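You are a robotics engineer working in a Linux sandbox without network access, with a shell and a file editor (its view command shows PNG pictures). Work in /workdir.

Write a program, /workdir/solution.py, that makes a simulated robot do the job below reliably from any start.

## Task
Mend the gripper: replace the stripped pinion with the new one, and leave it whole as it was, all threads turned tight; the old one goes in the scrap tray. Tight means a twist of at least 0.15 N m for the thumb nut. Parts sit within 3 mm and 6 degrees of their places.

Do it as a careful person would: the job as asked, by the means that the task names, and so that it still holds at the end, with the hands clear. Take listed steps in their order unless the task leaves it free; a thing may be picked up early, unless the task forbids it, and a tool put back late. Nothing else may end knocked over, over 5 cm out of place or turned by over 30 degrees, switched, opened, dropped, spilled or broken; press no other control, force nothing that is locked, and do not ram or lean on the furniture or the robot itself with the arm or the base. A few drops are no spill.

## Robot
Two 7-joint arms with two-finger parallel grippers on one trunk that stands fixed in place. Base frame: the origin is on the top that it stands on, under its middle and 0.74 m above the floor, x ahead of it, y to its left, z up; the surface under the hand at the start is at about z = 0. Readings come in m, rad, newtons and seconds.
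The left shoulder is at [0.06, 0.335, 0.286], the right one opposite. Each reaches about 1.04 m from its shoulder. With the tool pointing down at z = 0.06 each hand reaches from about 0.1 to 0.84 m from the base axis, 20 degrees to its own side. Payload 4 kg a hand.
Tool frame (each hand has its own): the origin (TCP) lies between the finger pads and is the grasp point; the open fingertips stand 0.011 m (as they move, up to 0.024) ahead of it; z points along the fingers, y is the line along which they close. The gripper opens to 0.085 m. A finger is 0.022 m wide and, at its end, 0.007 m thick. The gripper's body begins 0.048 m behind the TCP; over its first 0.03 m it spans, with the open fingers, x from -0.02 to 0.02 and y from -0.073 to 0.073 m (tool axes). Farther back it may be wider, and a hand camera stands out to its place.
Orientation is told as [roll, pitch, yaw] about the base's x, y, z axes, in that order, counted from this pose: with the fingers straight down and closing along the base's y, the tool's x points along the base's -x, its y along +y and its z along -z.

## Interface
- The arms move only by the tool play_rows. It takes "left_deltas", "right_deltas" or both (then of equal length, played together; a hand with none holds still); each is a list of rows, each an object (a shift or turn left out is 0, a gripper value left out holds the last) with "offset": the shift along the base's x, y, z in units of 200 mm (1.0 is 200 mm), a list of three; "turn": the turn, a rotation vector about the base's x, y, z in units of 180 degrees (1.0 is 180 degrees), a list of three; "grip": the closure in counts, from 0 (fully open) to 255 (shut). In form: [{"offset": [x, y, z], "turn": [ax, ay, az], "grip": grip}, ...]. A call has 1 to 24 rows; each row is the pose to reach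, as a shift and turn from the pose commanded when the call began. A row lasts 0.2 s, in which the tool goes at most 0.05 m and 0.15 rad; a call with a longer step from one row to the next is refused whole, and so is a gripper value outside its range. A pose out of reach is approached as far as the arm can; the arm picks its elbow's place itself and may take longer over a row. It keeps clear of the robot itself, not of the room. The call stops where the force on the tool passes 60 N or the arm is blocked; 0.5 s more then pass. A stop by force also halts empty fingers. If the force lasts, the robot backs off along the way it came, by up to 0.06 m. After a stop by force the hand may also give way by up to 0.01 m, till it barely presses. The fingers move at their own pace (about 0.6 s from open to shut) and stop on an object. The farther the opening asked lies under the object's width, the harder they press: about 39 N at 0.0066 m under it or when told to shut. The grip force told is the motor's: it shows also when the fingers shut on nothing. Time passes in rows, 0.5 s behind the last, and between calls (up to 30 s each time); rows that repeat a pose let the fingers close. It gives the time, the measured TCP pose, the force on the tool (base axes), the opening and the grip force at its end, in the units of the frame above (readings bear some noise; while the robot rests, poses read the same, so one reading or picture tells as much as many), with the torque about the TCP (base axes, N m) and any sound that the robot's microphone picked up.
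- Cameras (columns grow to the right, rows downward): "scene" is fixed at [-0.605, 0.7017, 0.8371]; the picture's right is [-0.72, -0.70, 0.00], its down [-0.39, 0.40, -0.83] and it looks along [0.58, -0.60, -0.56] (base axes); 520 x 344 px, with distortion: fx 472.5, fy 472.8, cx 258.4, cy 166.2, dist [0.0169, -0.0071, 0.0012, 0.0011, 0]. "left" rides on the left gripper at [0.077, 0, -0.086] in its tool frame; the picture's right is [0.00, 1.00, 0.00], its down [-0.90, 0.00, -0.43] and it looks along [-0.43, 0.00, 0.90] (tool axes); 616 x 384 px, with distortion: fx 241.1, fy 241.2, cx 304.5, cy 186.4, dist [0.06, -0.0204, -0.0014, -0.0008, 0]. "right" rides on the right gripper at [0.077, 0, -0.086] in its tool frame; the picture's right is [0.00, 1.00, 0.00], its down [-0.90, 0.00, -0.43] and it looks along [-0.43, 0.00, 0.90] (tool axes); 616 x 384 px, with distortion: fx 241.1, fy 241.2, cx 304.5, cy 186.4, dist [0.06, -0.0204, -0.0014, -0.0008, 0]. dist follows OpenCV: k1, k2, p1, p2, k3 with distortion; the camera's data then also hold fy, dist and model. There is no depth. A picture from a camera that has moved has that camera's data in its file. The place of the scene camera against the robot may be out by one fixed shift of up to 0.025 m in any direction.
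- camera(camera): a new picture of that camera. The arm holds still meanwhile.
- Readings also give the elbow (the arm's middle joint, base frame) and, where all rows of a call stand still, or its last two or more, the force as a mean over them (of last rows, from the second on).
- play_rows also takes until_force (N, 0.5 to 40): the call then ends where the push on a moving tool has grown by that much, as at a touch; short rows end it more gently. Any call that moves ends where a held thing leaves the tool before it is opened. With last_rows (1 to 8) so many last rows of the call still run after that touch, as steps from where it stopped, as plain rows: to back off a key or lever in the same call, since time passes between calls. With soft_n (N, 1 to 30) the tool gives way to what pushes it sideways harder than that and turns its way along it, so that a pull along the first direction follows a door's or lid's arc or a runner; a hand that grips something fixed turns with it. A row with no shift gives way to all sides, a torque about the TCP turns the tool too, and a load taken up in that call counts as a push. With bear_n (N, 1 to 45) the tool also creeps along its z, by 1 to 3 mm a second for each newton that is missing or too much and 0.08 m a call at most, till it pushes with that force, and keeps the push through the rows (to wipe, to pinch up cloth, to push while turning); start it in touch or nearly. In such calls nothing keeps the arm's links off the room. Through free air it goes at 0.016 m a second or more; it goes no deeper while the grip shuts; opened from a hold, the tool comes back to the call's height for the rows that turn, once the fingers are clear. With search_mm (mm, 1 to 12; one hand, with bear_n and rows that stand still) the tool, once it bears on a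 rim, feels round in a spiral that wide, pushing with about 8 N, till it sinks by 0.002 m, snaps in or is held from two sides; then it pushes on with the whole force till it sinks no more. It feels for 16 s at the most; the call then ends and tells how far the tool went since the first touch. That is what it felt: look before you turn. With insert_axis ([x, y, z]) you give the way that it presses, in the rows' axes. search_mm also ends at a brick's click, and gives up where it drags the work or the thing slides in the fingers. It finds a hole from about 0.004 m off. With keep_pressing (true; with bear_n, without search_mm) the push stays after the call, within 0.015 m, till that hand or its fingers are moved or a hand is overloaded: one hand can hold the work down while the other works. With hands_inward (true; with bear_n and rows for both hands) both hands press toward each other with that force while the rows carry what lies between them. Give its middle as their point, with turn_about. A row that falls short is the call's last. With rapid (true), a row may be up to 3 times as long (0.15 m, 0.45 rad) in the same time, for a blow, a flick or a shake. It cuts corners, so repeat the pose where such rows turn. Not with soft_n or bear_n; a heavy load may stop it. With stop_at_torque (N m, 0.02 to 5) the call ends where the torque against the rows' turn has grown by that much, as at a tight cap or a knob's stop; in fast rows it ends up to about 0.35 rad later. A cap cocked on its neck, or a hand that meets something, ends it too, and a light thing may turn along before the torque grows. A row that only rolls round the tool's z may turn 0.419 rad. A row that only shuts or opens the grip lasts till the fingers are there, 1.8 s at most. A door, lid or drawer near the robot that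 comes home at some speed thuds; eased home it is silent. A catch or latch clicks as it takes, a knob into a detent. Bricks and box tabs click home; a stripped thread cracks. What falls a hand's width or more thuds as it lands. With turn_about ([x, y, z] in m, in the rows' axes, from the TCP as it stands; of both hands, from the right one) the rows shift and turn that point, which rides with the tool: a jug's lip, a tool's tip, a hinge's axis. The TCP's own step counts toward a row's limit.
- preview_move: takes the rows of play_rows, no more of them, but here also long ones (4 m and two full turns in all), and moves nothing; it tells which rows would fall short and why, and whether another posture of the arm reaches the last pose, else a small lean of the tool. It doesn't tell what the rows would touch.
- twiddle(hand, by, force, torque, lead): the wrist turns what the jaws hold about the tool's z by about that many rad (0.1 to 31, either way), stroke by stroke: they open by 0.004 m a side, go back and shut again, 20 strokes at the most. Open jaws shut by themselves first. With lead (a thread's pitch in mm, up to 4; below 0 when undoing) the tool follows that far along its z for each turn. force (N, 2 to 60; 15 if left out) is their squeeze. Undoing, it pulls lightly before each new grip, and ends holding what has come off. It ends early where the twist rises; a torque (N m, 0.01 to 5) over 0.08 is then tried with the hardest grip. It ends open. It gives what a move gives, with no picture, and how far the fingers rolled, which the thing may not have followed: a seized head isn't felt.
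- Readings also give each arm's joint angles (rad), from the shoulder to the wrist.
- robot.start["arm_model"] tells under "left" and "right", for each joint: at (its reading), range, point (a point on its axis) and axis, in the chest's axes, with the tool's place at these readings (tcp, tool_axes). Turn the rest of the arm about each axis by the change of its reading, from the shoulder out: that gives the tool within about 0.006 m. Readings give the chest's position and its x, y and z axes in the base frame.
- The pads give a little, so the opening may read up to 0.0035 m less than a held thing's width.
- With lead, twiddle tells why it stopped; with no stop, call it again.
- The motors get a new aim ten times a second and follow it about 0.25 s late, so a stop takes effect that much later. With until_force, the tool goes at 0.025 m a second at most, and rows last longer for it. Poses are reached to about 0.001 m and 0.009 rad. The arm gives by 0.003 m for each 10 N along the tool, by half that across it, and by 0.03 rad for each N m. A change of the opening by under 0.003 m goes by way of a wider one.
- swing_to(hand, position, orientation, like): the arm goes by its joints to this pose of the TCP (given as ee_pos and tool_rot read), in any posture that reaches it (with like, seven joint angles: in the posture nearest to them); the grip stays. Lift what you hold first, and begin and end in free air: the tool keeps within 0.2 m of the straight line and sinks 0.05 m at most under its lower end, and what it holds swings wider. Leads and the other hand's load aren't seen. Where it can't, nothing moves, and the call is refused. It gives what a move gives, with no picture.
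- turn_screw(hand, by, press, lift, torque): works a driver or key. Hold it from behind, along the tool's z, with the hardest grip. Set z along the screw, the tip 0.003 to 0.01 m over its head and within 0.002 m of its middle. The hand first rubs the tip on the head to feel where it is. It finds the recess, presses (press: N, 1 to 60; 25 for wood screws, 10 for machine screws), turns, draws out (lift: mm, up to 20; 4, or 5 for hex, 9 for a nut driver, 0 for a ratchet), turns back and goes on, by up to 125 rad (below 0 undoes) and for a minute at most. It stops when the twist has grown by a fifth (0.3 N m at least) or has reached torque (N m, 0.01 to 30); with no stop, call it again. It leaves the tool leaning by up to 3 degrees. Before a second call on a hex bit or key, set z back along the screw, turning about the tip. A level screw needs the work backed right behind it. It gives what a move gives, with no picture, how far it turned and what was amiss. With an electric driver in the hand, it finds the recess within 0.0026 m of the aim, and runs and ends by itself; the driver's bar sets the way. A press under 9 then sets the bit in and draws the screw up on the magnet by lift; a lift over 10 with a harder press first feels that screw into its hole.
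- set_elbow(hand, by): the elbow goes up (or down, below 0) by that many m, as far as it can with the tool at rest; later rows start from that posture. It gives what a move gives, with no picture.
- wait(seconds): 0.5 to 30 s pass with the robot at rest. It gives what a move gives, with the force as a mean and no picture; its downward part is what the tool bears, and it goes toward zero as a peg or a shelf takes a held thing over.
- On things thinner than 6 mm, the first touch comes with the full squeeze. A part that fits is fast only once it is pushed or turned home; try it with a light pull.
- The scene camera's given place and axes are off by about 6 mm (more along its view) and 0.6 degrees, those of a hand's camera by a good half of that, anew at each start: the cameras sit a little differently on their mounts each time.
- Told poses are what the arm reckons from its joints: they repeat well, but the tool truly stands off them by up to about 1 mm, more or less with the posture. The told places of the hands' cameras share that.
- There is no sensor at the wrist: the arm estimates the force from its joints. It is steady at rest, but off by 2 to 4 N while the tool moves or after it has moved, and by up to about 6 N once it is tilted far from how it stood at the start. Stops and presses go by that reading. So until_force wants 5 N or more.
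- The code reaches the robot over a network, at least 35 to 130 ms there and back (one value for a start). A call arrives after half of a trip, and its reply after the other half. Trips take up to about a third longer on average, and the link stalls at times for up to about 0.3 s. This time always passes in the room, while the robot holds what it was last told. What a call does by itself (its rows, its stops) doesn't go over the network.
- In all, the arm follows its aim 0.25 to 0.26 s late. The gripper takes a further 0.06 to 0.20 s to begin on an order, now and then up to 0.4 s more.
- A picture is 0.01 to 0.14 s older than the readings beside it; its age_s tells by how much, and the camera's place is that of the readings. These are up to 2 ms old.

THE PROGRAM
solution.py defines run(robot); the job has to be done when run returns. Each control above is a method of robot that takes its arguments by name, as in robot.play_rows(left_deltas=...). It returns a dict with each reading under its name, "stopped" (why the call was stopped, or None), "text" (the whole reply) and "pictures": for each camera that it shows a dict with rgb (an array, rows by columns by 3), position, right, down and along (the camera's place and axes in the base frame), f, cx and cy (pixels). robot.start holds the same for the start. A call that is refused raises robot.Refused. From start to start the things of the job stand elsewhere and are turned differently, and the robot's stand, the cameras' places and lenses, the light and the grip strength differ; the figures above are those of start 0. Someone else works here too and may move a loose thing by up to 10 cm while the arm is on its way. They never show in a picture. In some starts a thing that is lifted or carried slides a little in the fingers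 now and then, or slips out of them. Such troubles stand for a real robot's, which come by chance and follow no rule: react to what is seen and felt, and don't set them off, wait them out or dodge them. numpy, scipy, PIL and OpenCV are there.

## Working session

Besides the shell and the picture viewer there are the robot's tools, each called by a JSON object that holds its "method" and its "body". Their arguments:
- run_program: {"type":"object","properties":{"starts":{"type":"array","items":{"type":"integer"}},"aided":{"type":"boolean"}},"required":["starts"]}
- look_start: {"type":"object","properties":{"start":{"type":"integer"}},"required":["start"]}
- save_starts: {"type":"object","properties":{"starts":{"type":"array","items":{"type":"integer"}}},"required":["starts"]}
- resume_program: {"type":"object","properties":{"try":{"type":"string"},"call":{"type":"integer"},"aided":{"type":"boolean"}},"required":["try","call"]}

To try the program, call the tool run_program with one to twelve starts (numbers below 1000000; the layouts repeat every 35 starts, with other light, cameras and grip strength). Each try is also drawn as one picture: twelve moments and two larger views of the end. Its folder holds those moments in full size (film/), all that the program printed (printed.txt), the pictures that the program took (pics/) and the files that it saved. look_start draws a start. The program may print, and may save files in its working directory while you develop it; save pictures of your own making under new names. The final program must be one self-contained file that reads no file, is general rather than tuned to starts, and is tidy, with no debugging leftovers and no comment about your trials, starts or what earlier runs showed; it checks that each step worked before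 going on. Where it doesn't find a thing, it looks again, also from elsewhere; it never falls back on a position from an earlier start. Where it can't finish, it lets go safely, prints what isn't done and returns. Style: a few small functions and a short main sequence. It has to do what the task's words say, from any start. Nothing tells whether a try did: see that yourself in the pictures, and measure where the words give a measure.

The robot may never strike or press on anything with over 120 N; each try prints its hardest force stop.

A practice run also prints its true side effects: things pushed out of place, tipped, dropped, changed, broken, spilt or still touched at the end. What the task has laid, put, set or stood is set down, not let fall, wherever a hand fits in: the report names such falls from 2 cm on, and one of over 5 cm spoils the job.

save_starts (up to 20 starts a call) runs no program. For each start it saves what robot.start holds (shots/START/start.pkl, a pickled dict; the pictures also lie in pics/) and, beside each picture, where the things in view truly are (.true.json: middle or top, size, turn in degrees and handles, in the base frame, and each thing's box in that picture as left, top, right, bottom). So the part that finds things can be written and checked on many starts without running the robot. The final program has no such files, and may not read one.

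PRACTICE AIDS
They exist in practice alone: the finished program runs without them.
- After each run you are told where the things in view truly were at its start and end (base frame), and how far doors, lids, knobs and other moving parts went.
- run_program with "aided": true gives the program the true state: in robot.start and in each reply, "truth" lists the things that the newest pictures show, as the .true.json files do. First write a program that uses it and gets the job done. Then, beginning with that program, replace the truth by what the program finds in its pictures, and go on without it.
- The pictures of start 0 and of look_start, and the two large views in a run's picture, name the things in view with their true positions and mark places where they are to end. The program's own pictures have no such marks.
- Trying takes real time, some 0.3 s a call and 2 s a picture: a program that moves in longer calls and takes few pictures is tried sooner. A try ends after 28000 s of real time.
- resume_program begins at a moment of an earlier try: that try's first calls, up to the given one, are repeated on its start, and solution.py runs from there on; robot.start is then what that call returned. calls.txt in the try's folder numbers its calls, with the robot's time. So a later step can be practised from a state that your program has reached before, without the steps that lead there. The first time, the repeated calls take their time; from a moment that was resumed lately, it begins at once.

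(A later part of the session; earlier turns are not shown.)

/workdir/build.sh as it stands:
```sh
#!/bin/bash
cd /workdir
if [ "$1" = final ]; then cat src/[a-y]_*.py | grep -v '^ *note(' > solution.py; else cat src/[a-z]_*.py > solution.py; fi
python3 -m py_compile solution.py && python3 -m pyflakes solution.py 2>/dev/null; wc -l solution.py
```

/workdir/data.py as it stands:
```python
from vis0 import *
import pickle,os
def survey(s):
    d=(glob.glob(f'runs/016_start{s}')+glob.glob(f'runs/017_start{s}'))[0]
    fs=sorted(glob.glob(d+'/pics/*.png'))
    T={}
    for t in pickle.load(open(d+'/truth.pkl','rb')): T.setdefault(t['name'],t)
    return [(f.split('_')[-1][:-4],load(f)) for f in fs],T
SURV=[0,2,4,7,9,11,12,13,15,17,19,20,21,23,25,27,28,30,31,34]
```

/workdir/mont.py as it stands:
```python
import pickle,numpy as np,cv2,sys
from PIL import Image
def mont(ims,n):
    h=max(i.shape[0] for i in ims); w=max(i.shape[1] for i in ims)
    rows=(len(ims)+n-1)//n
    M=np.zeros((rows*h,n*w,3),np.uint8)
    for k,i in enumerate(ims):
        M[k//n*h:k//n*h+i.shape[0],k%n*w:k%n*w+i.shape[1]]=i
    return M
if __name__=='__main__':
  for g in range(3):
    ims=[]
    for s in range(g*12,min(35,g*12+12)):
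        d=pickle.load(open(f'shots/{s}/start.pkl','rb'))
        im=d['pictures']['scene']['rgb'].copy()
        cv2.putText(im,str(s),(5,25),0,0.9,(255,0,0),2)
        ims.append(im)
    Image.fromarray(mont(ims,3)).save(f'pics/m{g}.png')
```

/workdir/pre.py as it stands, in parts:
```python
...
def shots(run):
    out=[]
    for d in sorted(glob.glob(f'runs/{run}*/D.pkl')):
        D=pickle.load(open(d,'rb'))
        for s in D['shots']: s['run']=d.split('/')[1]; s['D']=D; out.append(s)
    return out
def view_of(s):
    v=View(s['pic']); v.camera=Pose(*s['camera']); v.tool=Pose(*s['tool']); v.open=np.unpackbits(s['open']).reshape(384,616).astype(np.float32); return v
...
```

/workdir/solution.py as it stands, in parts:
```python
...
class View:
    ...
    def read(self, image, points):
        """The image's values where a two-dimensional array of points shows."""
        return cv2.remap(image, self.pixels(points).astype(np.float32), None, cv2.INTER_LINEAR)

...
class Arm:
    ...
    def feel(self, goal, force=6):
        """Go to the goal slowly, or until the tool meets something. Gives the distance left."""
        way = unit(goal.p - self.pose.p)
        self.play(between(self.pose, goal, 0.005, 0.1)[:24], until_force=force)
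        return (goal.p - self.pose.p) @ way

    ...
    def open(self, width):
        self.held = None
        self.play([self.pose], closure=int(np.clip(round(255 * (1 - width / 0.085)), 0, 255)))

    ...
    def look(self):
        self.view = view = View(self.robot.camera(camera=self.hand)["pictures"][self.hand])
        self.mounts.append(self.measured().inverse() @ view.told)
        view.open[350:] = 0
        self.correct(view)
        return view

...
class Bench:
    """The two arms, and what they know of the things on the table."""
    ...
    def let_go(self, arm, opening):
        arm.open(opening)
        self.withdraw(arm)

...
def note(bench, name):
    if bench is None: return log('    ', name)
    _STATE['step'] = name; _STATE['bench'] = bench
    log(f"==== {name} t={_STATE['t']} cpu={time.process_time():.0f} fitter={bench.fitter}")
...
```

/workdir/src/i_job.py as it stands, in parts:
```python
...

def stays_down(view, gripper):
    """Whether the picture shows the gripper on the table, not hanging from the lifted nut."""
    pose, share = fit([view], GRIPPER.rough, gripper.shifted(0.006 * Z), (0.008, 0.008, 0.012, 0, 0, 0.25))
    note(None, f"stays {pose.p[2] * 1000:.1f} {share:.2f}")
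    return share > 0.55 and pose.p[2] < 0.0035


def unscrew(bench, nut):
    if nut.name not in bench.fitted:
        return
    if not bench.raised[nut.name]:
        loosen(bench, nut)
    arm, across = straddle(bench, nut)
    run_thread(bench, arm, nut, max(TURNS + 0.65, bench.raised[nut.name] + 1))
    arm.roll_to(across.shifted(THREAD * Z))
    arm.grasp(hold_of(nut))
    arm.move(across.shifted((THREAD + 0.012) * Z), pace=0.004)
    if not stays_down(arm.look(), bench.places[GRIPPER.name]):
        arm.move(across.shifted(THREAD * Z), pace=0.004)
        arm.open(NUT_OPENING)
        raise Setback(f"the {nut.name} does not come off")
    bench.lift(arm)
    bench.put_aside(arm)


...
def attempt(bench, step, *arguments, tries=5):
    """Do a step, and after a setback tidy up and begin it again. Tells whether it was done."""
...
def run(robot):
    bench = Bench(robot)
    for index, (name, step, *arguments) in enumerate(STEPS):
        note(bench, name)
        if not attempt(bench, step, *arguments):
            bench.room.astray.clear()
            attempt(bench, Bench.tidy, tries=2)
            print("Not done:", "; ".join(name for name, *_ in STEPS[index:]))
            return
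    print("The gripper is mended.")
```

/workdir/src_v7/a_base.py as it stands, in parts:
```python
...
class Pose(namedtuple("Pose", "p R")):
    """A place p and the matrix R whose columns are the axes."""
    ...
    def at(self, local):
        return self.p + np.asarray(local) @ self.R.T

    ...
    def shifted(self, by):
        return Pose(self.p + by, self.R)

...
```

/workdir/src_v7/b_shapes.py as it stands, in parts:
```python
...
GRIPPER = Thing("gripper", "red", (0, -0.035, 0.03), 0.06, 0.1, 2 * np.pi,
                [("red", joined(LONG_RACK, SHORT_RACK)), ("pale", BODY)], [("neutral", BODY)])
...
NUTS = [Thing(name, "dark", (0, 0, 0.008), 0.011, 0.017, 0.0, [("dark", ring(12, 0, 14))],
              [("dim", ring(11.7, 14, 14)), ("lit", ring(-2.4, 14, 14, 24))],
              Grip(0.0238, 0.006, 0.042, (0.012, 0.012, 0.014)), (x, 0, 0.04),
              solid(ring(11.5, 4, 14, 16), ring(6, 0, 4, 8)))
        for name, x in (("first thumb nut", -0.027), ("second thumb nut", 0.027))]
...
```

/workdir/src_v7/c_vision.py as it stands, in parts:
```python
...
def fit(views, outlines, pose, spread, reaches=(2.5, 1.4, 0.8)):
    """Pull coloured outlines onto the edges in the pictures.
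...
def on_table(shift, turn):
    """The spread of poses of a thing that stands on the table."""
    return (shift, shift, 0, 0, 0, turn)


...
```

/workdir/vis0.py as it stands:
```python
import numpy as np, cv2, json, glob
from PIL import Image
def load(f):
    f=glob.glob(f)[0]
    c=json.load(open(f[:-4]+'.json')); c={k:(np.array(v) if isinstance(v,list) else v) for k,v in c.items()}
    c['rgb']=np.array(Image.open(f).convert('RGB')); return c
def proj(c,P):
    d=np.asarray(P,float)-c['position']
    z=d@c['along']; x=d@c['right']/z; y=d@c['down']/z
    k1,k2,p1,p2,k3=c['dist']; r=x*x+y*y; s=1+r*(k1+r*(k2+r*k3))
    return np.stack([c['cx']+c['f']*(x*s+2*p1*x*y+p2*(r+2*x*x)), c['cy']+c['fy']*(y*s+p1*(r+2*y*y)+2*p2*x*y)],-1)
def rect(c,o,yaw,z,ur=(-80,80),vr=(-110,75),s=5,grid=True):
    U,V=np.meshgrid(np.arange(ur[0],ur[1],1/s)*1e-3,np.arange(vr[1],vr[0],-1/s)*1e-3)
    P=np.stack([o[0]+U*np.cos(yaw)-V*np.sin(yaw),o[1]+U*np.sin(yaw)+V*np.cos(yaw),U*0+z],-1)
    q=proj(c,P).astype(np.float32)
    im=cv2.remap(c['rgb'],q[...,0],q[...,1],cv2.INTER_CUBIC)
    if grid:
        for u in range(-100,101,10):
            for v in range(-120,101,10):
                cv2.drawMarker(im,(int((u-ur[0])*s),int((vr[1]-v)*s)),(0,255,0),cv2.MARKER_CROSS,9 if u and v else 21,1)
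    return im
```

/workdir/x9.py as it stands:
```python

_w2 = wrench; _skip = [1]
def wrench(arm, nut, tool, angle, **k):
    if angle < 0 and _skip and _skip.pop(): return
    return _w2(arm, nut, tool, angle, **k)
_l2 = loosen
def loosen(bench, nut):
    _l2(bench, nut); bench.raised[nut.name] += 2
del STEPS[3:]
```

```bash
cd /workdir && cat > t.py <<'EOF'
from pre import *
import sys
from multiprocessing import Pool
S=[]
for run in ('050','049', '047', '040', '034', '031'):
    for s in shots(run):
        if s['step'].startswith('take off the') and 'nut' in s['step'] and (s['held']) and (run != '049' or s['n'] == 112):
            S.append(s)
def f(i):
    s=S[i]; v = view_of(s); was = Pose(*s['places']['gripper'])
    nut = NUTS[0] if 'first' in s['step'] else NUTS[1]
    p,sh = fit([v], GRIPPER.rough, was.shifted(0.006 * Z), (0.008, 0.008, 0.012, 0, 0, 0.25))
    q,sq = fit([v], GRIPPER.rough, was.shifted(0.006 * Z), (0.008, 0.008, 0.012, 0.15, 0.15, 0.25))
    return s['run'], s['n'], p.p[2]*1000, sh, (q.at(nut.seat)[2]-nut.seat[2])*1000, q.tilt, sq
with Pool(4) as P: R=P.map(f,range(len(S)))
for r in R:
    if r[0].startswith('050'): print(r[0], r[1], np.array(r[2:]))
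A=np.array([r[2:] for r in R if not r[0].startswith('050')]); print(len(A)); print(A.min(0)); print(A.max(0)); print(np.sort(A[:,1])[:8])
EOF
nproc; time python3 t.py
```

```text
2
050_start50 104 [ 6.61  0.61 12.68  0.15  0.92]
050_start715 103 [ 9.49  0.52 12.54  0.12  0.86]
050_start715 275 [15.62  0.65 11.78  0.12  0.72]
81
[-1.64  0.78 -1.14  0.    0.73]
[0.56 0.92 5.32 0.2  0.94]
[0.78 0.78 0.8  0.81 0.81 0.81 0.81 0.82]
real	0m16.736s
user	0m24.360s
sys	0m4.868s
```

```bash
cd /workdir && cat src/z_debug.py | head -90; grep -h stays runs/050*/log.txt
```

```text
# ---- development only
import pickle, time, traceback, sys
_LOG = open('log.txt', 'w'); _SHOTS = []; _T = {}; _STATE = {'step': '', 't': 0, 'n': 0}
def log(*a):
    print(*a, file=_LOG); _LOG.flush()
def note(bench, name):
    if bench is None: return log('    ', name)
    _STATE['step'] = name; _STATE['bench'] = bench
    log(f"==== {name} t={_STATE['t']} cpu={time.process_time():.0f} fitter={bench.fitter}")
def _fmt(t):
    c = t.get('centre') or t.get('top')
    return f"{t['name'][:8]}{c} y{t.get('yaw') or 0:.0f}" + (f" T{t['tilt']}" if t.get('tilt') else '')
_DROPS = 0
_RNG = None
def _drop(robot, k):
    global _RNG
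    b = _STATE['bench']; hand = 'left' if 'left_deltas' in k else 'right'; arm = b.arms[hand]; rows = k[hand + '_deltas']
    if _RNG is None: _RNG = np.random.default_rng(int(abs(robot.start['left_ee_pos'][0]) * 1e4) + _DROPS)
    key = arm.held and (arm.held.thing.name, 'new pinion' in b.fitted)
    if key and key not in _STATE.setdefault('dropped', set()) and 'grip' not in rows[0] and 'bear_n' not in k:
        for i, row in enumerate(rows[:20]):
            p = arm.pose.p + 0.2 * np.array(row['offset']); z = p[2] - arm.held.tool.p[2]
            d = length(p[:2] - b.places['gripper'].p[:2]); t = length(p[:2] - b.places['scrap tray'].p[:2])
            rate = 0 if z < 0.012 or (d < 0.04 and z < arm.held.thing.seat[2] + 0.012) else 0.25 if 0.035 < d < 0.08 else 0.07 if d < 0.08 or t < 0.07 else 0.03
            if _RNG.random() < rate:
                _STATE['dropped'].add(key)
                rows = (rows + [rows[-1]] * 4)[:i + 4]
                c = int(255 * (1 - (arm.held.thing.grip.width + 0.006) / 0.085))
                rows = [dict(r, grip=c) if j >= i - 1 else r for j, r in enumerate(rows)]
                log('  DROP', key, 'd', round(d, 3), 'z', round(z, 3))
                robot.play_rows(**{**k, hand + '_deltas': rows})
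                return robot.play_rows(**{hand + '_deltas': [{'grip': 255}]})
    return robot.play_rows(**k)
class _Robot:
    def __init__(s, r): s._r = r; s.start = r.start; s.Refused = r.Refused
    def __getattr__(s, name):
        f = getattr(s._r, name)
        def g(**k):
            try: r = _drop(s._r, k) if name == 'play_rows' and _DROPS else f(**k)
            except s._r.Refused as e:
                log('  REFUSED', name, str(e)[:300]); raise
            _STATE['n'] += 1
            _STATE['t'] = r.get('time', _STATE['t'])
            if name == 'camera':
                _STATE['truth'] = r.get('truth'); _STATE['pic'] = r['pictures'][k['camera']]
                log(f"  #{_STATE['n']} pic {k['camera']}", *[_fmt(t) for t in r.get('truth', []) if t['name'] not in ('leaflet', 'calculator', 'hex key set', 'safety goggles') and 'centre' in t])
            elif name == 'preview_move':
                bad = [v for kk, v in r.items() if 'fall short' in kk]
                if bad: log('  preview short', str(bad)[:200])
            else:
                h = k.get('hand') or ('left' if 'left_deltas' in k else 'right')
                opts = {a: b for a, b in k.items() if a not in ('left_deltas', 'right_deltas', 'hand', 'position', 'orientation', 'like')}
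                ex = {a: b for a, b in r.items() if not a.startswith(('left_', 'right_', 'chest')) and a not in ('text', 'truth', 'pictures', 'time') and b is not None and 'joints allow' not in a}
                log(f"  #{_STATE['n']} t{r['time']} {name[:5]} {h[0]} {opts or ''} p{r[h+'_ee_pos']} r{r[h+'_tool_rot']} w{r[h+'_gripper_width']} g{r[h+'_grip_force']:.0f} F{r[h+'_contact_force']} Mz{r[h+'_moment'][2]} q {np.round(r[h+'_joint angles'][4:], 1)} e{r[h+'_elbow'][2]:.2f}", str(ex)[:330] if ex else '')
            return r
        return g
_look = Arm.look
def _look2(self):
    v = _look(self)
    if True:
        b = _STATE.get('bench')
        _SHOTS.append(dict(n=_STATE['n'], step=_STATE['step'], hand=self.hand, pic={**_STATE['pic']}, camera=tuple(v.camera), tool=tuple(getattr(v, 'tool', v.camera)), open=np.packbits(v.open > 0.5),
            opening=self.opening, truth=_STATE.get('truth'), held=self.held and (self.held.thing.name, tuple(self.held.tool)), places={k: tuple(p) for k, p in b.places.items()}))
    return v
Arm.look = _look2
_spot = spot
def spot(view, thing, guess, allowed, *a, **k):
    p = _spot(view, thing, guess, allowed, *a, **k)
    if _SHOTS: _SHOTS[-1]['spot'] = (thing.name, tuple(guess), p and tuple(p))
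    log('     spot', thing.name, guess.p.round(4), '->', p and f'{p.p.round(4)} {np.degrees(p.yaw):.1f}')
    return p
_wrench = wrench
def wrench(arm, *a, **k):
    r = _wrench(arm, *a, **k)
    log('     wrench', a[2], k)
    if a[2] > 0: arm.robot.camera(camera=arm.hand)
    return r
_run = run
_NOSPIN = 0
def run(robot):
    try:
        _run(_Robot(robot))
    except Exception:
        traceback.print_exc(file=_LOG); print(traceback.format_exc()[-600:])
    log('end', _STATE['t'], 'cpu', time.process_time()); print('t', _STATE['t'], 'cpu', round(time.process_time()))
    b = _STATE['bench']
    pickle.dump(dict(shots=_SHOTS, free=np.packbits(b.room.free), leaflet=b.room.leaflet and tuple(b.room.leaflet), wall=b.room.wall), open('D.pkl', 'wb'))
     stays 6.6 0.61
     stays 0.9 0.55
     stays 9.5 0.52
     stays 6.4 0.63
     stays 0.2 0.81
     stays 15.6 0.65
     stays 16.1 0.66
     stays -1.2 0.82
```

```bash
cd /workdir && cat > t.py <<'EOF'
from pre import *
import sys
from multiprocessing import Pool
S=[]
for run in ('050','049', '047', '040', '034', '031'):
    for s in shots(run):
        if s['held'] and 'nut' in s['held'][0] and 'gripper' in s['places'] and (run=='050' or s['step'].startswith('take off the') and (run != '049' or s['n'] == 112)):
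            S.append(s)
def f(i):
    s=S[i]; v = view_of(s); was = Pose(*s['places']['gripper'])
    nut = NUTS[0] if 'first' in s['held'][0] else NUTS[1]
    p,sh = fit([v], GRIPPER.rough, was, on_table(0.008, 0.25))
    q,sq = fit([v], GRIPPER.rough, was.shifted(0.006 * Z), (0.008, 0.008, 0.012, 0.15, 0.15, 0.25))
    return s['run'], s['n'], sh, (q.at(nut.seat)[2]-nut.seat[2])*1000, q.tilt, sq, sh-sq
with Pool(2) as P: R=P.map(f,range(len(S)))
for r in R:
    if r[0].startswith('050'): print(r[0], r[1], np.array(r[2:]))
A=np.array([r[2:] for r in R if not r[0].startswith('050')]); print(len(A)); print(A.min(0)); print(A.max(0)); print(A[np.argsort(-A[:,1])[:6]]); print(A[np.argsort(A[:,0])[:6]])
EOF
time python3 t.py
```

```text
050_start50 104 [ 0.56 12.68  0.15  0.92 -0.36]
050_start50 141 [ 0.56 12.92  0.15  0.9  -0.34]
050_start715 103 [ 0.53 12.54  0.12  0.86 -0.33]
050_start715 140 [ 0.56 11.8   0.11  0.84 -0.28]
050_start715 177 [0.81 3.83 0.06 0.8  0.01]
050_start715 275 [ 0.37 11.78  0.12  0.72 -0.35]
050_start715 312 [ 0.38 12.31  0.12  0.71 -0.33]
050_start715 349 [ 0.88 -0.99  0.02  0.83  0.05]
81
[ 0.78 -1.14  0.    0.73 -0.06]
[0.94 5.32 0.2  0.94 0.09]
[[ 0.89  5.32  0.2   0.82  0.07]
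 [ 0.92  5.27  0.19  0.86  0.05]
 [ 0.9   4.86  0.19  0.82  0.08]
 [ 0.9   4.81  0.2   0.82  0.08]
 [ 0.88  4.78  0.19  0.84  0.05]
 [ 0.85  4.64  0.06  0.87 -0.03]]
[[ 0.78  0.62  0.04  0.79 -0.01]
 [ 0.79  1.56  0.03  0.85 -0.06]
 [ 0.8   4.07  0.05  0.79  0.02]
 [ 0.81 -0.71  0.04  0.73  0.08]
 [ 0.81 -0.19  0.01  0.82 -0.01]
 [ 0.81 -0.31  0.    0.81  0.  ]]
real	0m17.495s
user	0m27.044s
sys	0m3.275s
```

```bash
cd /workdir && python3 - <<'EOF'
s=open('src/i_job.py').read()
a=s.index('def stays_down'); b=s.index('def unscrew')
s=s[:a]+'''def hangs_from(view, gripper, nut):
    """Whether the picture fits the gripper hanging from the lifted nut better than standing on the table."""
    _, flat = fit([view], GRIPPER.rough, gripper, on_table(0.008, 0.25))
    pose, share = fit([view], GRIPPER.rough, gripper.shifted(0.006 * Z), (0.008, 0.008, 0.012, 0.15, 0.15, 0.25))
    note(None, f"stays {(pose.at(nut.seat)[2] - nut.seat[2]) * 1000:.1f} {share:.2f} {flat:.2f}")
    return share > flat + 0.1 and pose.at(nut.seat)[2] > nut.seat[2] + 0.006


'''+s[b:]
s=s.replace("if not stays_down(arm.look(), bench.places[GRIPPER.name]):","if hangs_from(arm.look(), bench.places[GRIPPER.name], nut):")
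s=s.replace('''def run(robot):
''','''def give_up(bench):
    """Let go safely: put a held part aside, or failing that lower it until it rests."""
    bench.room.astray.clear()
    attempt(bench, Bench.tidy, tries=2)
    for arm in bench.arms.values():
        with suppress(Setback):
            if arm.held and any(arm.feel(arm.pose.shifted(-0.1 * Z)) > 0.003 for _ in range(4)):
                bench.let_go(arm, arm.opening + 0.012)


def run(robot):
''')
s=s.replace('''            bench.room.astray.clear()
            attempt(bench, Bench.tidy, tries=2)
            print("Not done''','''            give_up(bench)
            print("Not done''')
open('src/i_job.py','w').write(s)
EOF
cat src/[a-z]_*.py x9.py > solution.py; python3 -m py_compile solution.py; cat src/d_room.py src/g_plan.py
```

```text
# ------------------------------------------------------------------ the room

# Opposite corners (mm) of blocks that cover the gripper (body, studs, jaws, neck, flange) and the tray.
BLOCKS = {GRIPPER.name: np.array([((-70, -50, -99), (70, 34, 31)), ((-30, -9, 0), (30, 9, 48)),
                                  ((-27, -97, -99), (-16, 0, 30)), ((16, -97, -99), (27, 0, 30)),
                                  ((-15, 34, -99), (15, 63, 41)), ((-25, 56, -99), (25, 63, 50))]) / 1000,
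          TRAY.name: np.array([((-65, -50, -99), (65, 50, 4)),
                               ((-65, -50, -99), (-61, 50, 30)), ((61, -50, -99), (65, 50, 30)),
                               ((-65, -50, -99), (65, -46, 30)), ((-65, 46, -99), (65, 50, 30))]) / 1000}


def column_gap(points, x, y, radius, top):
    out, up = length(points[..., :2] - (x, y)) - radius, points[..., 2] - top
    return np.hypot(np.maximum(out, 0), np.maximum(up, 0)) + np.minimum(np.maximum(out, up), 0)


def block_gap(points, low, high):
    out = np.maximum(low - points, points - high)
    return length(np.maximum(out, 0)) + np.minimum(out.max(-1), 0)


def robot_gaps(points):
    """Distances to the robot's mast and to the bases of its arms."""
    mast = np.minimum.reduce([column_gap(points, 0, 0, 0.025, 1.2), column_gap(points, 0, 0, 0.047, 0.1),
                              block_gap(points, (-0.11, -0.035, 0.09), (0.07, 0.035, 0.135))])
    return [mast] + [column_gap(points, 0.06, y, 0.048, 0.335) for y in (-0.33, 0.33)]


def find_leaflet(views, free, work):
    """The leaflet's pose: a sheet with red drawings that faces the work and leans back from it."""
    face = np.array([(x, -0.0965 + 0.51 * z, z) for x in np.linspace(-0.195, 0.195, 7) for z in (0.012, 0.1, 0.2)])
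    under = np.array([(x, y, 0) for x in np.linspace(-0.2, 0.2, 9) for y in (-0.085, -0.03)])
    around = np.array([(x, -0.11, 0) for x in np.linspace(-0.2, 0.2, 12)]
                      + [(x, y, 0) for x in (-0.225, 0.225) for y in (-0.09, -0.06, -0.03)])
    free = cv2.GaussianBlur(free.astype(np.float32), (0, 0), 1.5)
    maps = [(view, view.open * view.mask("pale"), view.open * cv2.GaussianBlur(view.mask("red"), (0, 0), 12))
            for view in views]

    def score(poses):
        turns = spin(poses[:, 2:] * Z).transpose(0, 2, 1)
        sheet, *ground = (poses[:, None] * (1, 1, 0) + points @ turns for points in (face, under, around))
        seen, pale, red = np.sum([[view.read(image, sheet).mean(1) for image in (view.open, *images)]
                                  for view, *images in maps], axis=0) + [[0.3], [0], [0]]
        inside, outside = (cv2.remap(free, np.float32((g - GROUND[0, 0])[..., :2] / CELL), None,
                                     cv2.INTER_LINEAR).mean(1) for g in ground)
        facing = np.sum((poses * (1, 1, 0) - work) * turns[:, 1], axis=1) > 0
        return facing * pale / seen * np.minimum(red / seen / 0.04, 1) * (outside - 3 * inside)

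    slope = np.dstack(np.gradient(cv2.GaussianBlur(free, (0, 0), 4))[::-1])
    rim = np.abs(free - 0.5) < 0.15
    back = -unit(slope[rim])
    poses = np.c_[GROUND[rim][:, :2] + 0.0965 * back, np.arctan2(-back[:, 0], back[:, 1])]
    poses = np.array([start + climb(lambda steps: score(start + steps), np.array([0.06, 0.06, 0.2]), 400)
                      for start in poses[np.argsort(-score(poses))[:240:20]]])
    best = poses[score(poses).argmax()]
    return upright([*best[:2], 0], best[2]) if score(poses).max() > 0.03 else None


class Room:
    """Where the table is free, what stands on it, and the wall behind it."""

    def __init__(self):
        self.free = np.zeros(GROUND.shape[:2], bool)
        self.leaflet = self.wall = None
        self.places, self.astray, self.refused = {}, {}, []

    def learn(self, views):
        for view in views:
            if not view.doubt:
                table = (from_above(view, "table") > 0.5).astype(np.uint8)
                self.free |= cv2.morphologyEx(table, cv2.MORPH_OPEN, np.ones((5, 5))) > 0
        if GRIPPER.name in self.places and not self.leaflet:
            self.leaflet = find_leaflet(views, self.free, self.places[GRIPPER.name].p)
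        if self.leaflet:
            table = GROUND[cv2.erode(self.free.astype(np.uint8), np.ones((11, 11))) > 0]
            backs = [spin(turn * Z) @ self.leaflet.R[:, 1] for turn in np.arange(-0.45, 0.45, 0.02)]
            back = min(backs, key=lambda way: np.ptp(table @ way))
            self.wall = back, max((table @ back).max() + 0.05, self.leaflet.p @ back + 0.12)

    def gaps(self, points):
        """Distances to everything tall."""
        gaps = robot_gaps(points)
        if self.leaflet:
            local = self.leaflet.inverse().at(points)
            slope = (local - (0, -0.0965, 0)) @ (0, -0.891, 0.454)
            gaps.append(np.maximum(block_gap(local, (-0.22, -0.1, -1), (0.22, 0.1, 0.27)), slope - 0.005))
            gaps.append(self.wall[1] - points @ self.wall[0])
        return gaps

    def low_gaps(self, points):
        """Distances to the table, the gripper and the tray."""
        gaps = [points[..., 2]]
        for name, blocks in BLOCKS.items():
            if name in self.places:
                local = self.places[name].inverse().at(points)[..., None, :]
                gaps.append(block_gap(local, blocks[:, 0], blocks[:, 1]).min(-1))
        return gaps

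    def clutter_gaps(self, points, skip):
        """Distances to all that is known to stand on the table, but for the part named."""
        gaps = [*self.gaps(points), *self.low_gaps(points)[1:]]
        for name, pose in self.places.items():
            if name != skip and name in PARTS:
                size = np.array(PARTS[name].grip.size)
                gaps.append(block_gap(pose.inverse().at(points), -size, size))
        return np.minimum.reduce(gaps)

    def bears(self, thing, pose):
        """Whether a part at this pose would rest on the table, on the gripper or in the tray."""
        points = pose.at(np.vstack(thing.solid))
        return points[:, 2].min() > -0.012 and np.min(self.low_gaps(points)) < 0.008 and np.min(self.gaps(points)) > 0

    def room_at(self, skip):
        """For each cell, how far it is to anything that stands on the table or to the table's edge."""
        room = cv2.distanceTransform(self.free.astype(np.uint8), cv2.DIST_L2, 5) * CELL
        return np.minimum.reduce([room, *self.gaps(GROUND + 0.04 * Z), self.clutter_gaps(GROUND, skip)])

    def possible(self, thing):
        """The cells at which the thing may stand."""
        if thing.grip:
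            return self.clutter_gaps(GROUND + 0.005 * Z, thing.name) > 0.006
        return np.minimum.reduce(self.gaps(GROUND + 0.015 * Z)) > 0.02


# ------------------------------------------------------------------ choosing hand, grip and place

CARRY = 0.06       # how high over the table a part is carried, just clear of the gripper
ANY_TURN = np.arange(12) * np.pi / 6
TILTS = (0.0, 0.25, -0.25, 0.5, -0.5, 0.75, 1.0)
LEANS = (-0.75, 1.0)      # how far the hand can tilt over the table
PLAY = 0.004       # the gap between each finger and a part that is taken from a tight spot

# A way to hold a thing: the tool's pose in the thing's frame, and its tilt.
Hold = namedtuple("Hold", "thing tool tilt")
# A place for a thing, with the turns about the upright that are as good.
Site = namedtuple("Site", "pose turns")
# Who moves a thing, held how, from which pose to which.
Plan = namedtuple("Plan", "cost hand hold source goal")


def hold_of(thing, yaw=0.0, tilt=0.0):
    corner = -np.clip(tilt / 0.5, -1, 1) * 0.007
    tool = pointing_down(Z * (thing.grip.tips + (0.0105 - abs(corner)) * abs(np.sin(tilt))), yaw, tilt)
    deeper = 0.008 * max(abs(tilt) - 1, 0)
    return Hold(thing, tool.shifted(-tool.R @ (corner, 0, fingertip(thing.grip.width) - deeper)), tilt)


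def site_of(thing, pose):
    """Where a part lies, with the turns that change nothing about it."""
    return Site(pose, [0.0] if thing is COVER else ANY_TURN)


def seat_of(room, thing):
    turns = {COVER.name: [0.0]}.get(thing.name, ANY_TURN if thing in NUTS else ANY_TURN[[0, 6]])
    return Site(room.places[GRIPPER.name] @ upright(thing.seat), turns)


def pinch(room, hold, tool):
    """How near the open fingers come to whatever lies round the part."""
    reach, tip = hold.thing.grip.opening / 2 + 0.004, fingertip(hold.thing.grip.opening)
    points = tool.at(corners_of((-0.007, 0.007), (-reach, reach), [tip]))
    return np.exp(min(-(room.clutter_gaps(points, hold.thing.name).min() - 0.004) / 0.002, 2))


def qualms(room, hand, tool):
    """What it costs that the hand has failed to get near this pose before."""
    near = np.repeat([0.12, 0.4], 3)
    return 2 * sum(side == hand and length(tool.step_to(other) / near) < 1 for side, other in room.refused)


def ease(room, site, options):
    """For each hand and hold: the least strain at the site, and the thing's pose that goes with it."""
    def cost(hand, hold, pose):
        tool = pose @ hold.tool
        cramped = pinch(room, hold, tool) if pose.p[2] < 0.002 else 0
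        return strain(room, hand, tool, backed(tool, 0.09)) + 0.4 * abs(hold.tilt) + qualms(room, hand, tool) + cramped

    poses = [site.pose.turned(turn * Z) for turn in site.turns]
    return [min(((cost(hand, hold, pose), pose) for pose in poses), key=cost_of) for hand, hold in options]


def reach_strain(room, hand, place):
    return min(strain(room, hand, facing_out(hand, place).turned(turn * Z)) for turn in (0, -1.2, 1.2))


def detour(room, hand, start, end):
    """What it costs if a part cannot be carried low and straight between two places."""
    way = np.linspace(start, end, 9)[1:-1] * (1, 1, 0) + (CARRY + 0.03) * Z
    return 0.7 * any(reach_strain(room, hand, place) > 2 * EASY for place in way)


def plans(room, thing, source, goals, tilts=TILTS, hands=tuple(SIDES)):
    """For each goal, the best way to move the thing there from its source."""
    options = [(hand, hold_of(thing, yaw, tilt)) for hand in hands for tilt in tilts
               for yaw in ((0, np.pi) if thing is COVER else (0,))]
    starts = sorted(zip(ease(room, source, options), options), key=lambda pair: pair[0][0])[:6]
    starts, options = zip(*starts)

    def best(goal):
        extra = {hand: detour(room, hand, source.pose.p, goal.pose.p) for hand in hands}
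        return min((Plan(max(start[0], end[0]) + 0.2 * (start[0] + end[0]) + extra[hand], hand, hold, start[1], end[1])
                    for (hand, hold), start, end in zip(options, starts, ease(room, goal, options))), key=cost_of)
    return [best(goal) for goal in goals]


def resting_places(room, thing, hand, most=5):
    """Free places near the gripper at which that hand works easily, the best first."""
    gripper = room.places[GRIPPER.name]
    places, space = GROUND[::4, ::4].reshape(-1, 3), room.room_at(thing.name)[::4, ::4].ravel() - thing.radius
    cost = np.exp(-np.maximum(space - 0.01, -0.04) / 0.011) + 5 * length(places - gripper.p)
    near = np.argsort(cost)[:200]
    places, cost = places[near], cost[near]
    cost += [max(reach_strain(room, hand, place + height * Z) for height in (0.04, 0.14)) for place in places]
    cost += azimuth(hand, places.T) < azimuth(hand, MAST)
    found = []
    for place in places[np.argsort(cost)[:np.sum(cost < cost.min() + 2)]]:
        if len(found) < most and all(length(place - site.pose.p) > 0.05 for site in found):
            found.append(Site(upright(place, gripper.yaw), ANY_TURN))
    return found


def best_plan(options, source):
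    """The plan of least strain, where a short way counts too."""
    return min(options, key=lambda plan: plan.cost + 2 * length(plan.goal.p - source.p))


def look_pose(gripper, turn):
    """From here the hand's camera sees the whole gripper, and the fingers close across its cover."""
    tool = gripper @ pointing_down(0.115 * Z, turn)
    return tool.shifted(-0.033 * tool.R[:, 0])


def stance(room, hand):
    """The strain of working on the gripper with this hand, and from which of its two ends."""
    gripper = room.places[GRIPPER.name]
    return min((strain(room, hand, look_pose(gripper, turn), gripper @ pointing_down(0.055 * Z, turn))
                + max(sweep(room, hand, gripper.at(nut.seat) + 0.028 * Z)[0] for nut in NUTS), turn)
               for turn in (0.0, np.pi))


def sweep(room, hand, place):
    """The easiest sweep of the wrist at this place: its cost, the yaw of its middle and its width."""
    yaws = np.arange(24) * np.pi / 12
    tools = [pointing_down(place, yaw) for yaw in yaws]
    each = np.array([strain(room, hand, tool) + 3 * max(abs(twist(hand, tool)) - 2.1, 0) for tool in tools])
    options = []
    for half, extra in (6, 0.0), (4, 0.3), (3, 0.6):
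        worst = np.max([np.roll(each, k) for k in range(-half, half + 1)], axis=0)
        options.append((worst.min() + extra, yaws[worst.argmin()], half * 0.5))
    return min(options)


def rest_pose(room, hand, joints):
    """Where an idle arm waits: out to its side, as far as the room allows."""
    def cost(direction):
        there, posture = best_posture(room, hand, outward(hand, direction, 0.28))
        return there + joint_way(room, hand, joints, posture)[0] + 0.5 * abs(direction - np.pi / 2)
    return outward(hand, min(np.arange(-1.2, 2.5, 0.2), key=cost), 0.28)


def viewpoints(room, place):
    """Ways to carry a hand's camera round a place in the air: their cost, the hand and three poses."""
    for hand in SIDES:
        for shift in corners_of(*[(0, -0.07, 0.07)] * 2, [0]):
            cost, middle, width = sweep(room, hand, place + shift)
            tools = [pointing_down(place + shift, middle + share * width) for share in (-0.5, 0, 0.5)]
            yield cost + qualms(room, hand, tools[0]) + 6 * length(shift), hand, tools


def snag(room, thing, tool):
    """How far the fingers, coming down round a part, would cut into a margin about what lies near."""
    inner = thing.grip.width / 2 + PLAY
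    points = tool.at(corners_of((-0.011, 0, 0.011), (-inner - 0.008, -inner, inner, inner + 0.008),
                                fingertip(2 * inner) - np.arange(0.003, 0.05, 0.009)))
    return max(0.004 - np.minimum(room.clutter_gaps(points, thing.name), points[:, 2] + 0.002).min(), 0)


def any_holds(thing):
    """Holds from all round a part: anywhere along the cover, and from below by a knurl or by teeth."""
    wheel = thing if thing in (COVER, *NUTS) else thing._replace(grip=BY_THE_TEETH)
    overturned = Pose(2 * (wheel.grip.tips + 0.003) * Z, TOOL_DOWN)
    for yaw in ANY_TURN[::6 if thing is COVER else 1]:
        for tilt in np.linspace(-1.5, 1.5, 13):
            tool = hold_of(thing, yaw, tilt).tool
            if thing is COVER:
                yield from (Hold(thing, tool.shifted(along * X), tilt) for along in (-0.04, -0.028, 0, 0.028, 0.04))
            else:
                yield Hold(thing, tool, tilt)
                yield Hold(wheel, overturned @ hold_of(wheel, yaw, tilt).tool, wrapped(tilt + np.pi))


def righted(hold):
    """The hold as seen from the table, with the part as upright as the hand can lean, and room for doubt under it."""
    lean = np.clip(hold.tilt, *LEANS)
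    turn = spin((lean - hold.tilt) * hold.tool.R[:, 1])
    points = np.vstack(hold.thing.solid) @ turn.T
    rest = Pose(-np.r_[points.mean(0)[:2], points[:, 2].min() - 0.01], turn)
    return Hold(hold.thing, rest @ hold.tool, lean)


def rescue_plan(room, thing, pose):
    """The hand, its pose and the hold by which to take a part that lies askew, to set it down more upright."""
    def cost(option):
        hand, tool, hold = option
        remains = abs(hold.tilt - np.clip(hold.tilt, *LEANS))
        return (strain(room, hand, tool, backed(tool, 0.03).shifted(0.05 * Z)) + qualms(room, hand, tool) + remains
                + 400 * snag(room, hold.thing, tool) + 0.4 * (np.pi - tool.tilt) + 8 * length(hold.tool.p[:2]))

    if thing is not COVER:
        pose = Pose(pose.p, spin(np.arctan2(pose.R[1, 2], pose.R[0, 2]) * Z) @ spin(pose.tilt * Y))
    options = [(hand, pose @ hold.tool, hold) for hold in any_holds(thing) for hand in SIDES
               if (pose @ hold.tool).tilt > 2]
    return min(options, key=cost, default=None)


def stuck(room, pose, plan):
    """Whether the cover leans or lies so that the fingers have no room at its sides."""
    lowest = pose.at(np.vstack(COVER.solid))[:, 2].min()
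    return not plan or lowest < 0.008 and snag(room, COVER, plan[1]) > 0.005


def push_plan(room, pose):
    """The hand, its pose behind the cover, and the shift that pushes the cover clear or tips it flat."""
    def options():
        for turn in ANY_TURN[::3]:
            way = spin(turn * Z) @ unit(pose.R[:, 0] * (1, 1, 0))
            height = fingertip(0) + (0.03 if abs(way @ pose.R[:, 2]) > 0.85 else 0.003)
            behind = middle + (np.min((points - middle) @ way) - 0.016) * way + height * Z
            for side in -1, 1:
                tool = pointing_down(behind, np.arctan2(side * way[0], -side * way[1]))
                yield from ((hand, tool, far * way) for hand in SIDES for far in (0.045, 0.07, 0.095, 0.12))

    def cost(option):
        hand, tool, shift = option
        path = np.linspace(0, 1, 12)[:, None, None] * shift
        gaps = room.clutter_gaps(points + path * (1 - 0.01 / length(shift)), COVER.name).min(1)
        fingers = room.clutter_gaps(tool.at(fingertip(0) * Z) + path, COVER.name).min()
        shortfalls = (0.015 - gaps[-1]) / 3, min(gaps[0], 0) - gaps.min() - 0.002, 0.012 - fingers
        on_table = room.free[length(GROUND - middle - shift) < 0.04].mean()
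        return (strain(room, hand, tool, tool.shifted(shift)) + qualms(room, hand, tool) + 5 * length(shift)
                + 600 * np.maximum(shortfalls, 0).sum() - 3 * on_table - abs(unit(shift) @ pose.R[:, 2]))

    points = pose.at(np.vstack(COVER.solid))
    middle = points.mean(0) * (1, 1, 0)
    return min(options(), key=cost)
```

{"method": "run_program", "body": {"starts": [50,715], "aided": true}}

```text
start 50: the program ran to its end; ended at 638 s after 357 calls; force stops 0; side effects: none; picture: runs/051_start50/film.png
truly, at the start (base frame, m): gripper body middle [0.172, -0.093, 0.025], turned -123.0 degrees; short rack finger middle [0.11, -0.077, 0.025], turned -123.0 degrees; long rack finger middle [0.147, -0.054, 0.025], turned -123.0 degrees; window cover middle [0.166, -0.09, 0.036], turned -123.0 degrees; thumb nut middle [0.181, -0.067, 0.047], turned -123.0 degrees; thumb nut middle [0.152, -0.112, 0.047], turned -123.0 degrees; stripped pinion middle [0.166, -0.09, 0.032], turned -123.0 degrees; scrap tray top [0.136, 0.105, 0.004], turned 168.0 degrees; leaflet middle [0.401, 0.088, 0.133], turned -88.0 degrees; hex key set middle [0.504, -0.54, 0.014], turned 115.0 degrees
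truly, at the end (base frame, m): gripper body middle [0.172, -0.096, 0.025], turned -124.0 degrees; short rack finger middle [0.11, -0.079, 0.025], turned -124.0 degrees; long rack finger middle [0.148, -0.057, 0.025], turned -123.0 degrees; window cover middle [0.166, -0.092, 0.036], turned -124.0 degrees; thumb nut middle [0.236, 0.011, 0.007], turned 17.0 degrees; thumb nut middle [0.204, -0.212, 0.007], turned 139.0 degrees; stripped pinion middle [0.166, -0.092, 0.032], turned -123.0 degrees; scrap tray top [0.136, 0.105, 0.004], turned 168.0 degrees; scrap tray middle [0.136, 0.105, 0.015], turned 168.0 degrees; leaflet middle [0.401, 0.088, 0.133], turned -88.0 degrees
Setback: the first thumb nut does not come off
Setback: the first thumb nut does not come off
Setback: the second thumb nut does not come off
Setback: the second thumb nut does not come off
The gripper is mended.
t 637.6 cpu 22

start 715: the program ran to its end; ended at 636 s after 356 calls; force stops 0; side effects: none; picture: runs/051_start715/film.png
truly, at the start (base frame, m): gripper body middle [0.172, -0.093, 0.025], turned -123.0 degrees; short rack finger middle [0.11, -0.077, 0.025], turned -123.0 degrees; long rack finger middle [0.147, -0.054, 0.025], turned -123.0 degrees; new pinion middle [0.068, -0.223, 0.012], turned 31.0 degrees; window cover middle [0.166, -0.09, 0.036], turned -123.0 degrees; thumb nut middle [0.181, -0.067, 0.047], turned -123.0 degrees; thumb nut middle [0.152, -0.112, 0.047], turned -123.0 degrees; stripped pinion middle [0.166, -0.09, 0.032], turned -123.0 degrees; scrap tray top [0.136, 0.105, 0.004], turned 168.0 degrees; hex key set middle [0.504, -0.54, 0.014], turned 115.0 degrees; leaflet middle [0.401, 0.088, 0.133], turned -88.0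 degrees
truly, at the end (base frame, m): gripper body middle [0.173, -0.099, 0.025], turned -126.0 degrees; short rack finger middle [0.114, -0.079, 0.025], turned -127.0 degrees; long rack finger middle [0.152, -0.059, 0.025], turned -126.0 degrees; new pinion middle [0.068, -0.223, 0.012], turned 31.0 degrees; window cover middle [0.168, -0.096, 0.036], turned -126.0 degrees; thumb nut middle [0.236, 0.013, 0.007], turned 50.0 degrees; thumb nut middle [0.204, -0.212, 0.007], turned 168.0 degrees; stripped pinion middle [0.168, -0.096, 0.032], turned -126.0 degrees; scrap tray top [0.136, 0.105, 0.004], turned 168.0 degrees; scrap tray middle [0.136, 0.105, 0.015], turned 168.0 degrees; leaflet middle [0.401, 0.088, 0.133], turned -88.0 degrees
Setback: the first thumb nut does not come off
Setback: the first thumb nut does not come off
Setback: the second thumb nut does not come off
Setback: the second thumb nut does not come off
The gripper is mended.
t 636.2 cpu 24
```

```bash
cd /workdir && ./build.sh final && python3 chk.py; rm -rf src_v8; cp -r src src_v8; cp solution.py final_v8.py; md5sum solution.py
```

```text
1803 solution.py
long find_leaflet 28
long push_plan 24
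unused def run
[] ':]))\n            return\n    print("The gripper is mended.")\n'
e8c1a4f3cf128a8a0137c2f78786af8d  solution.py
```

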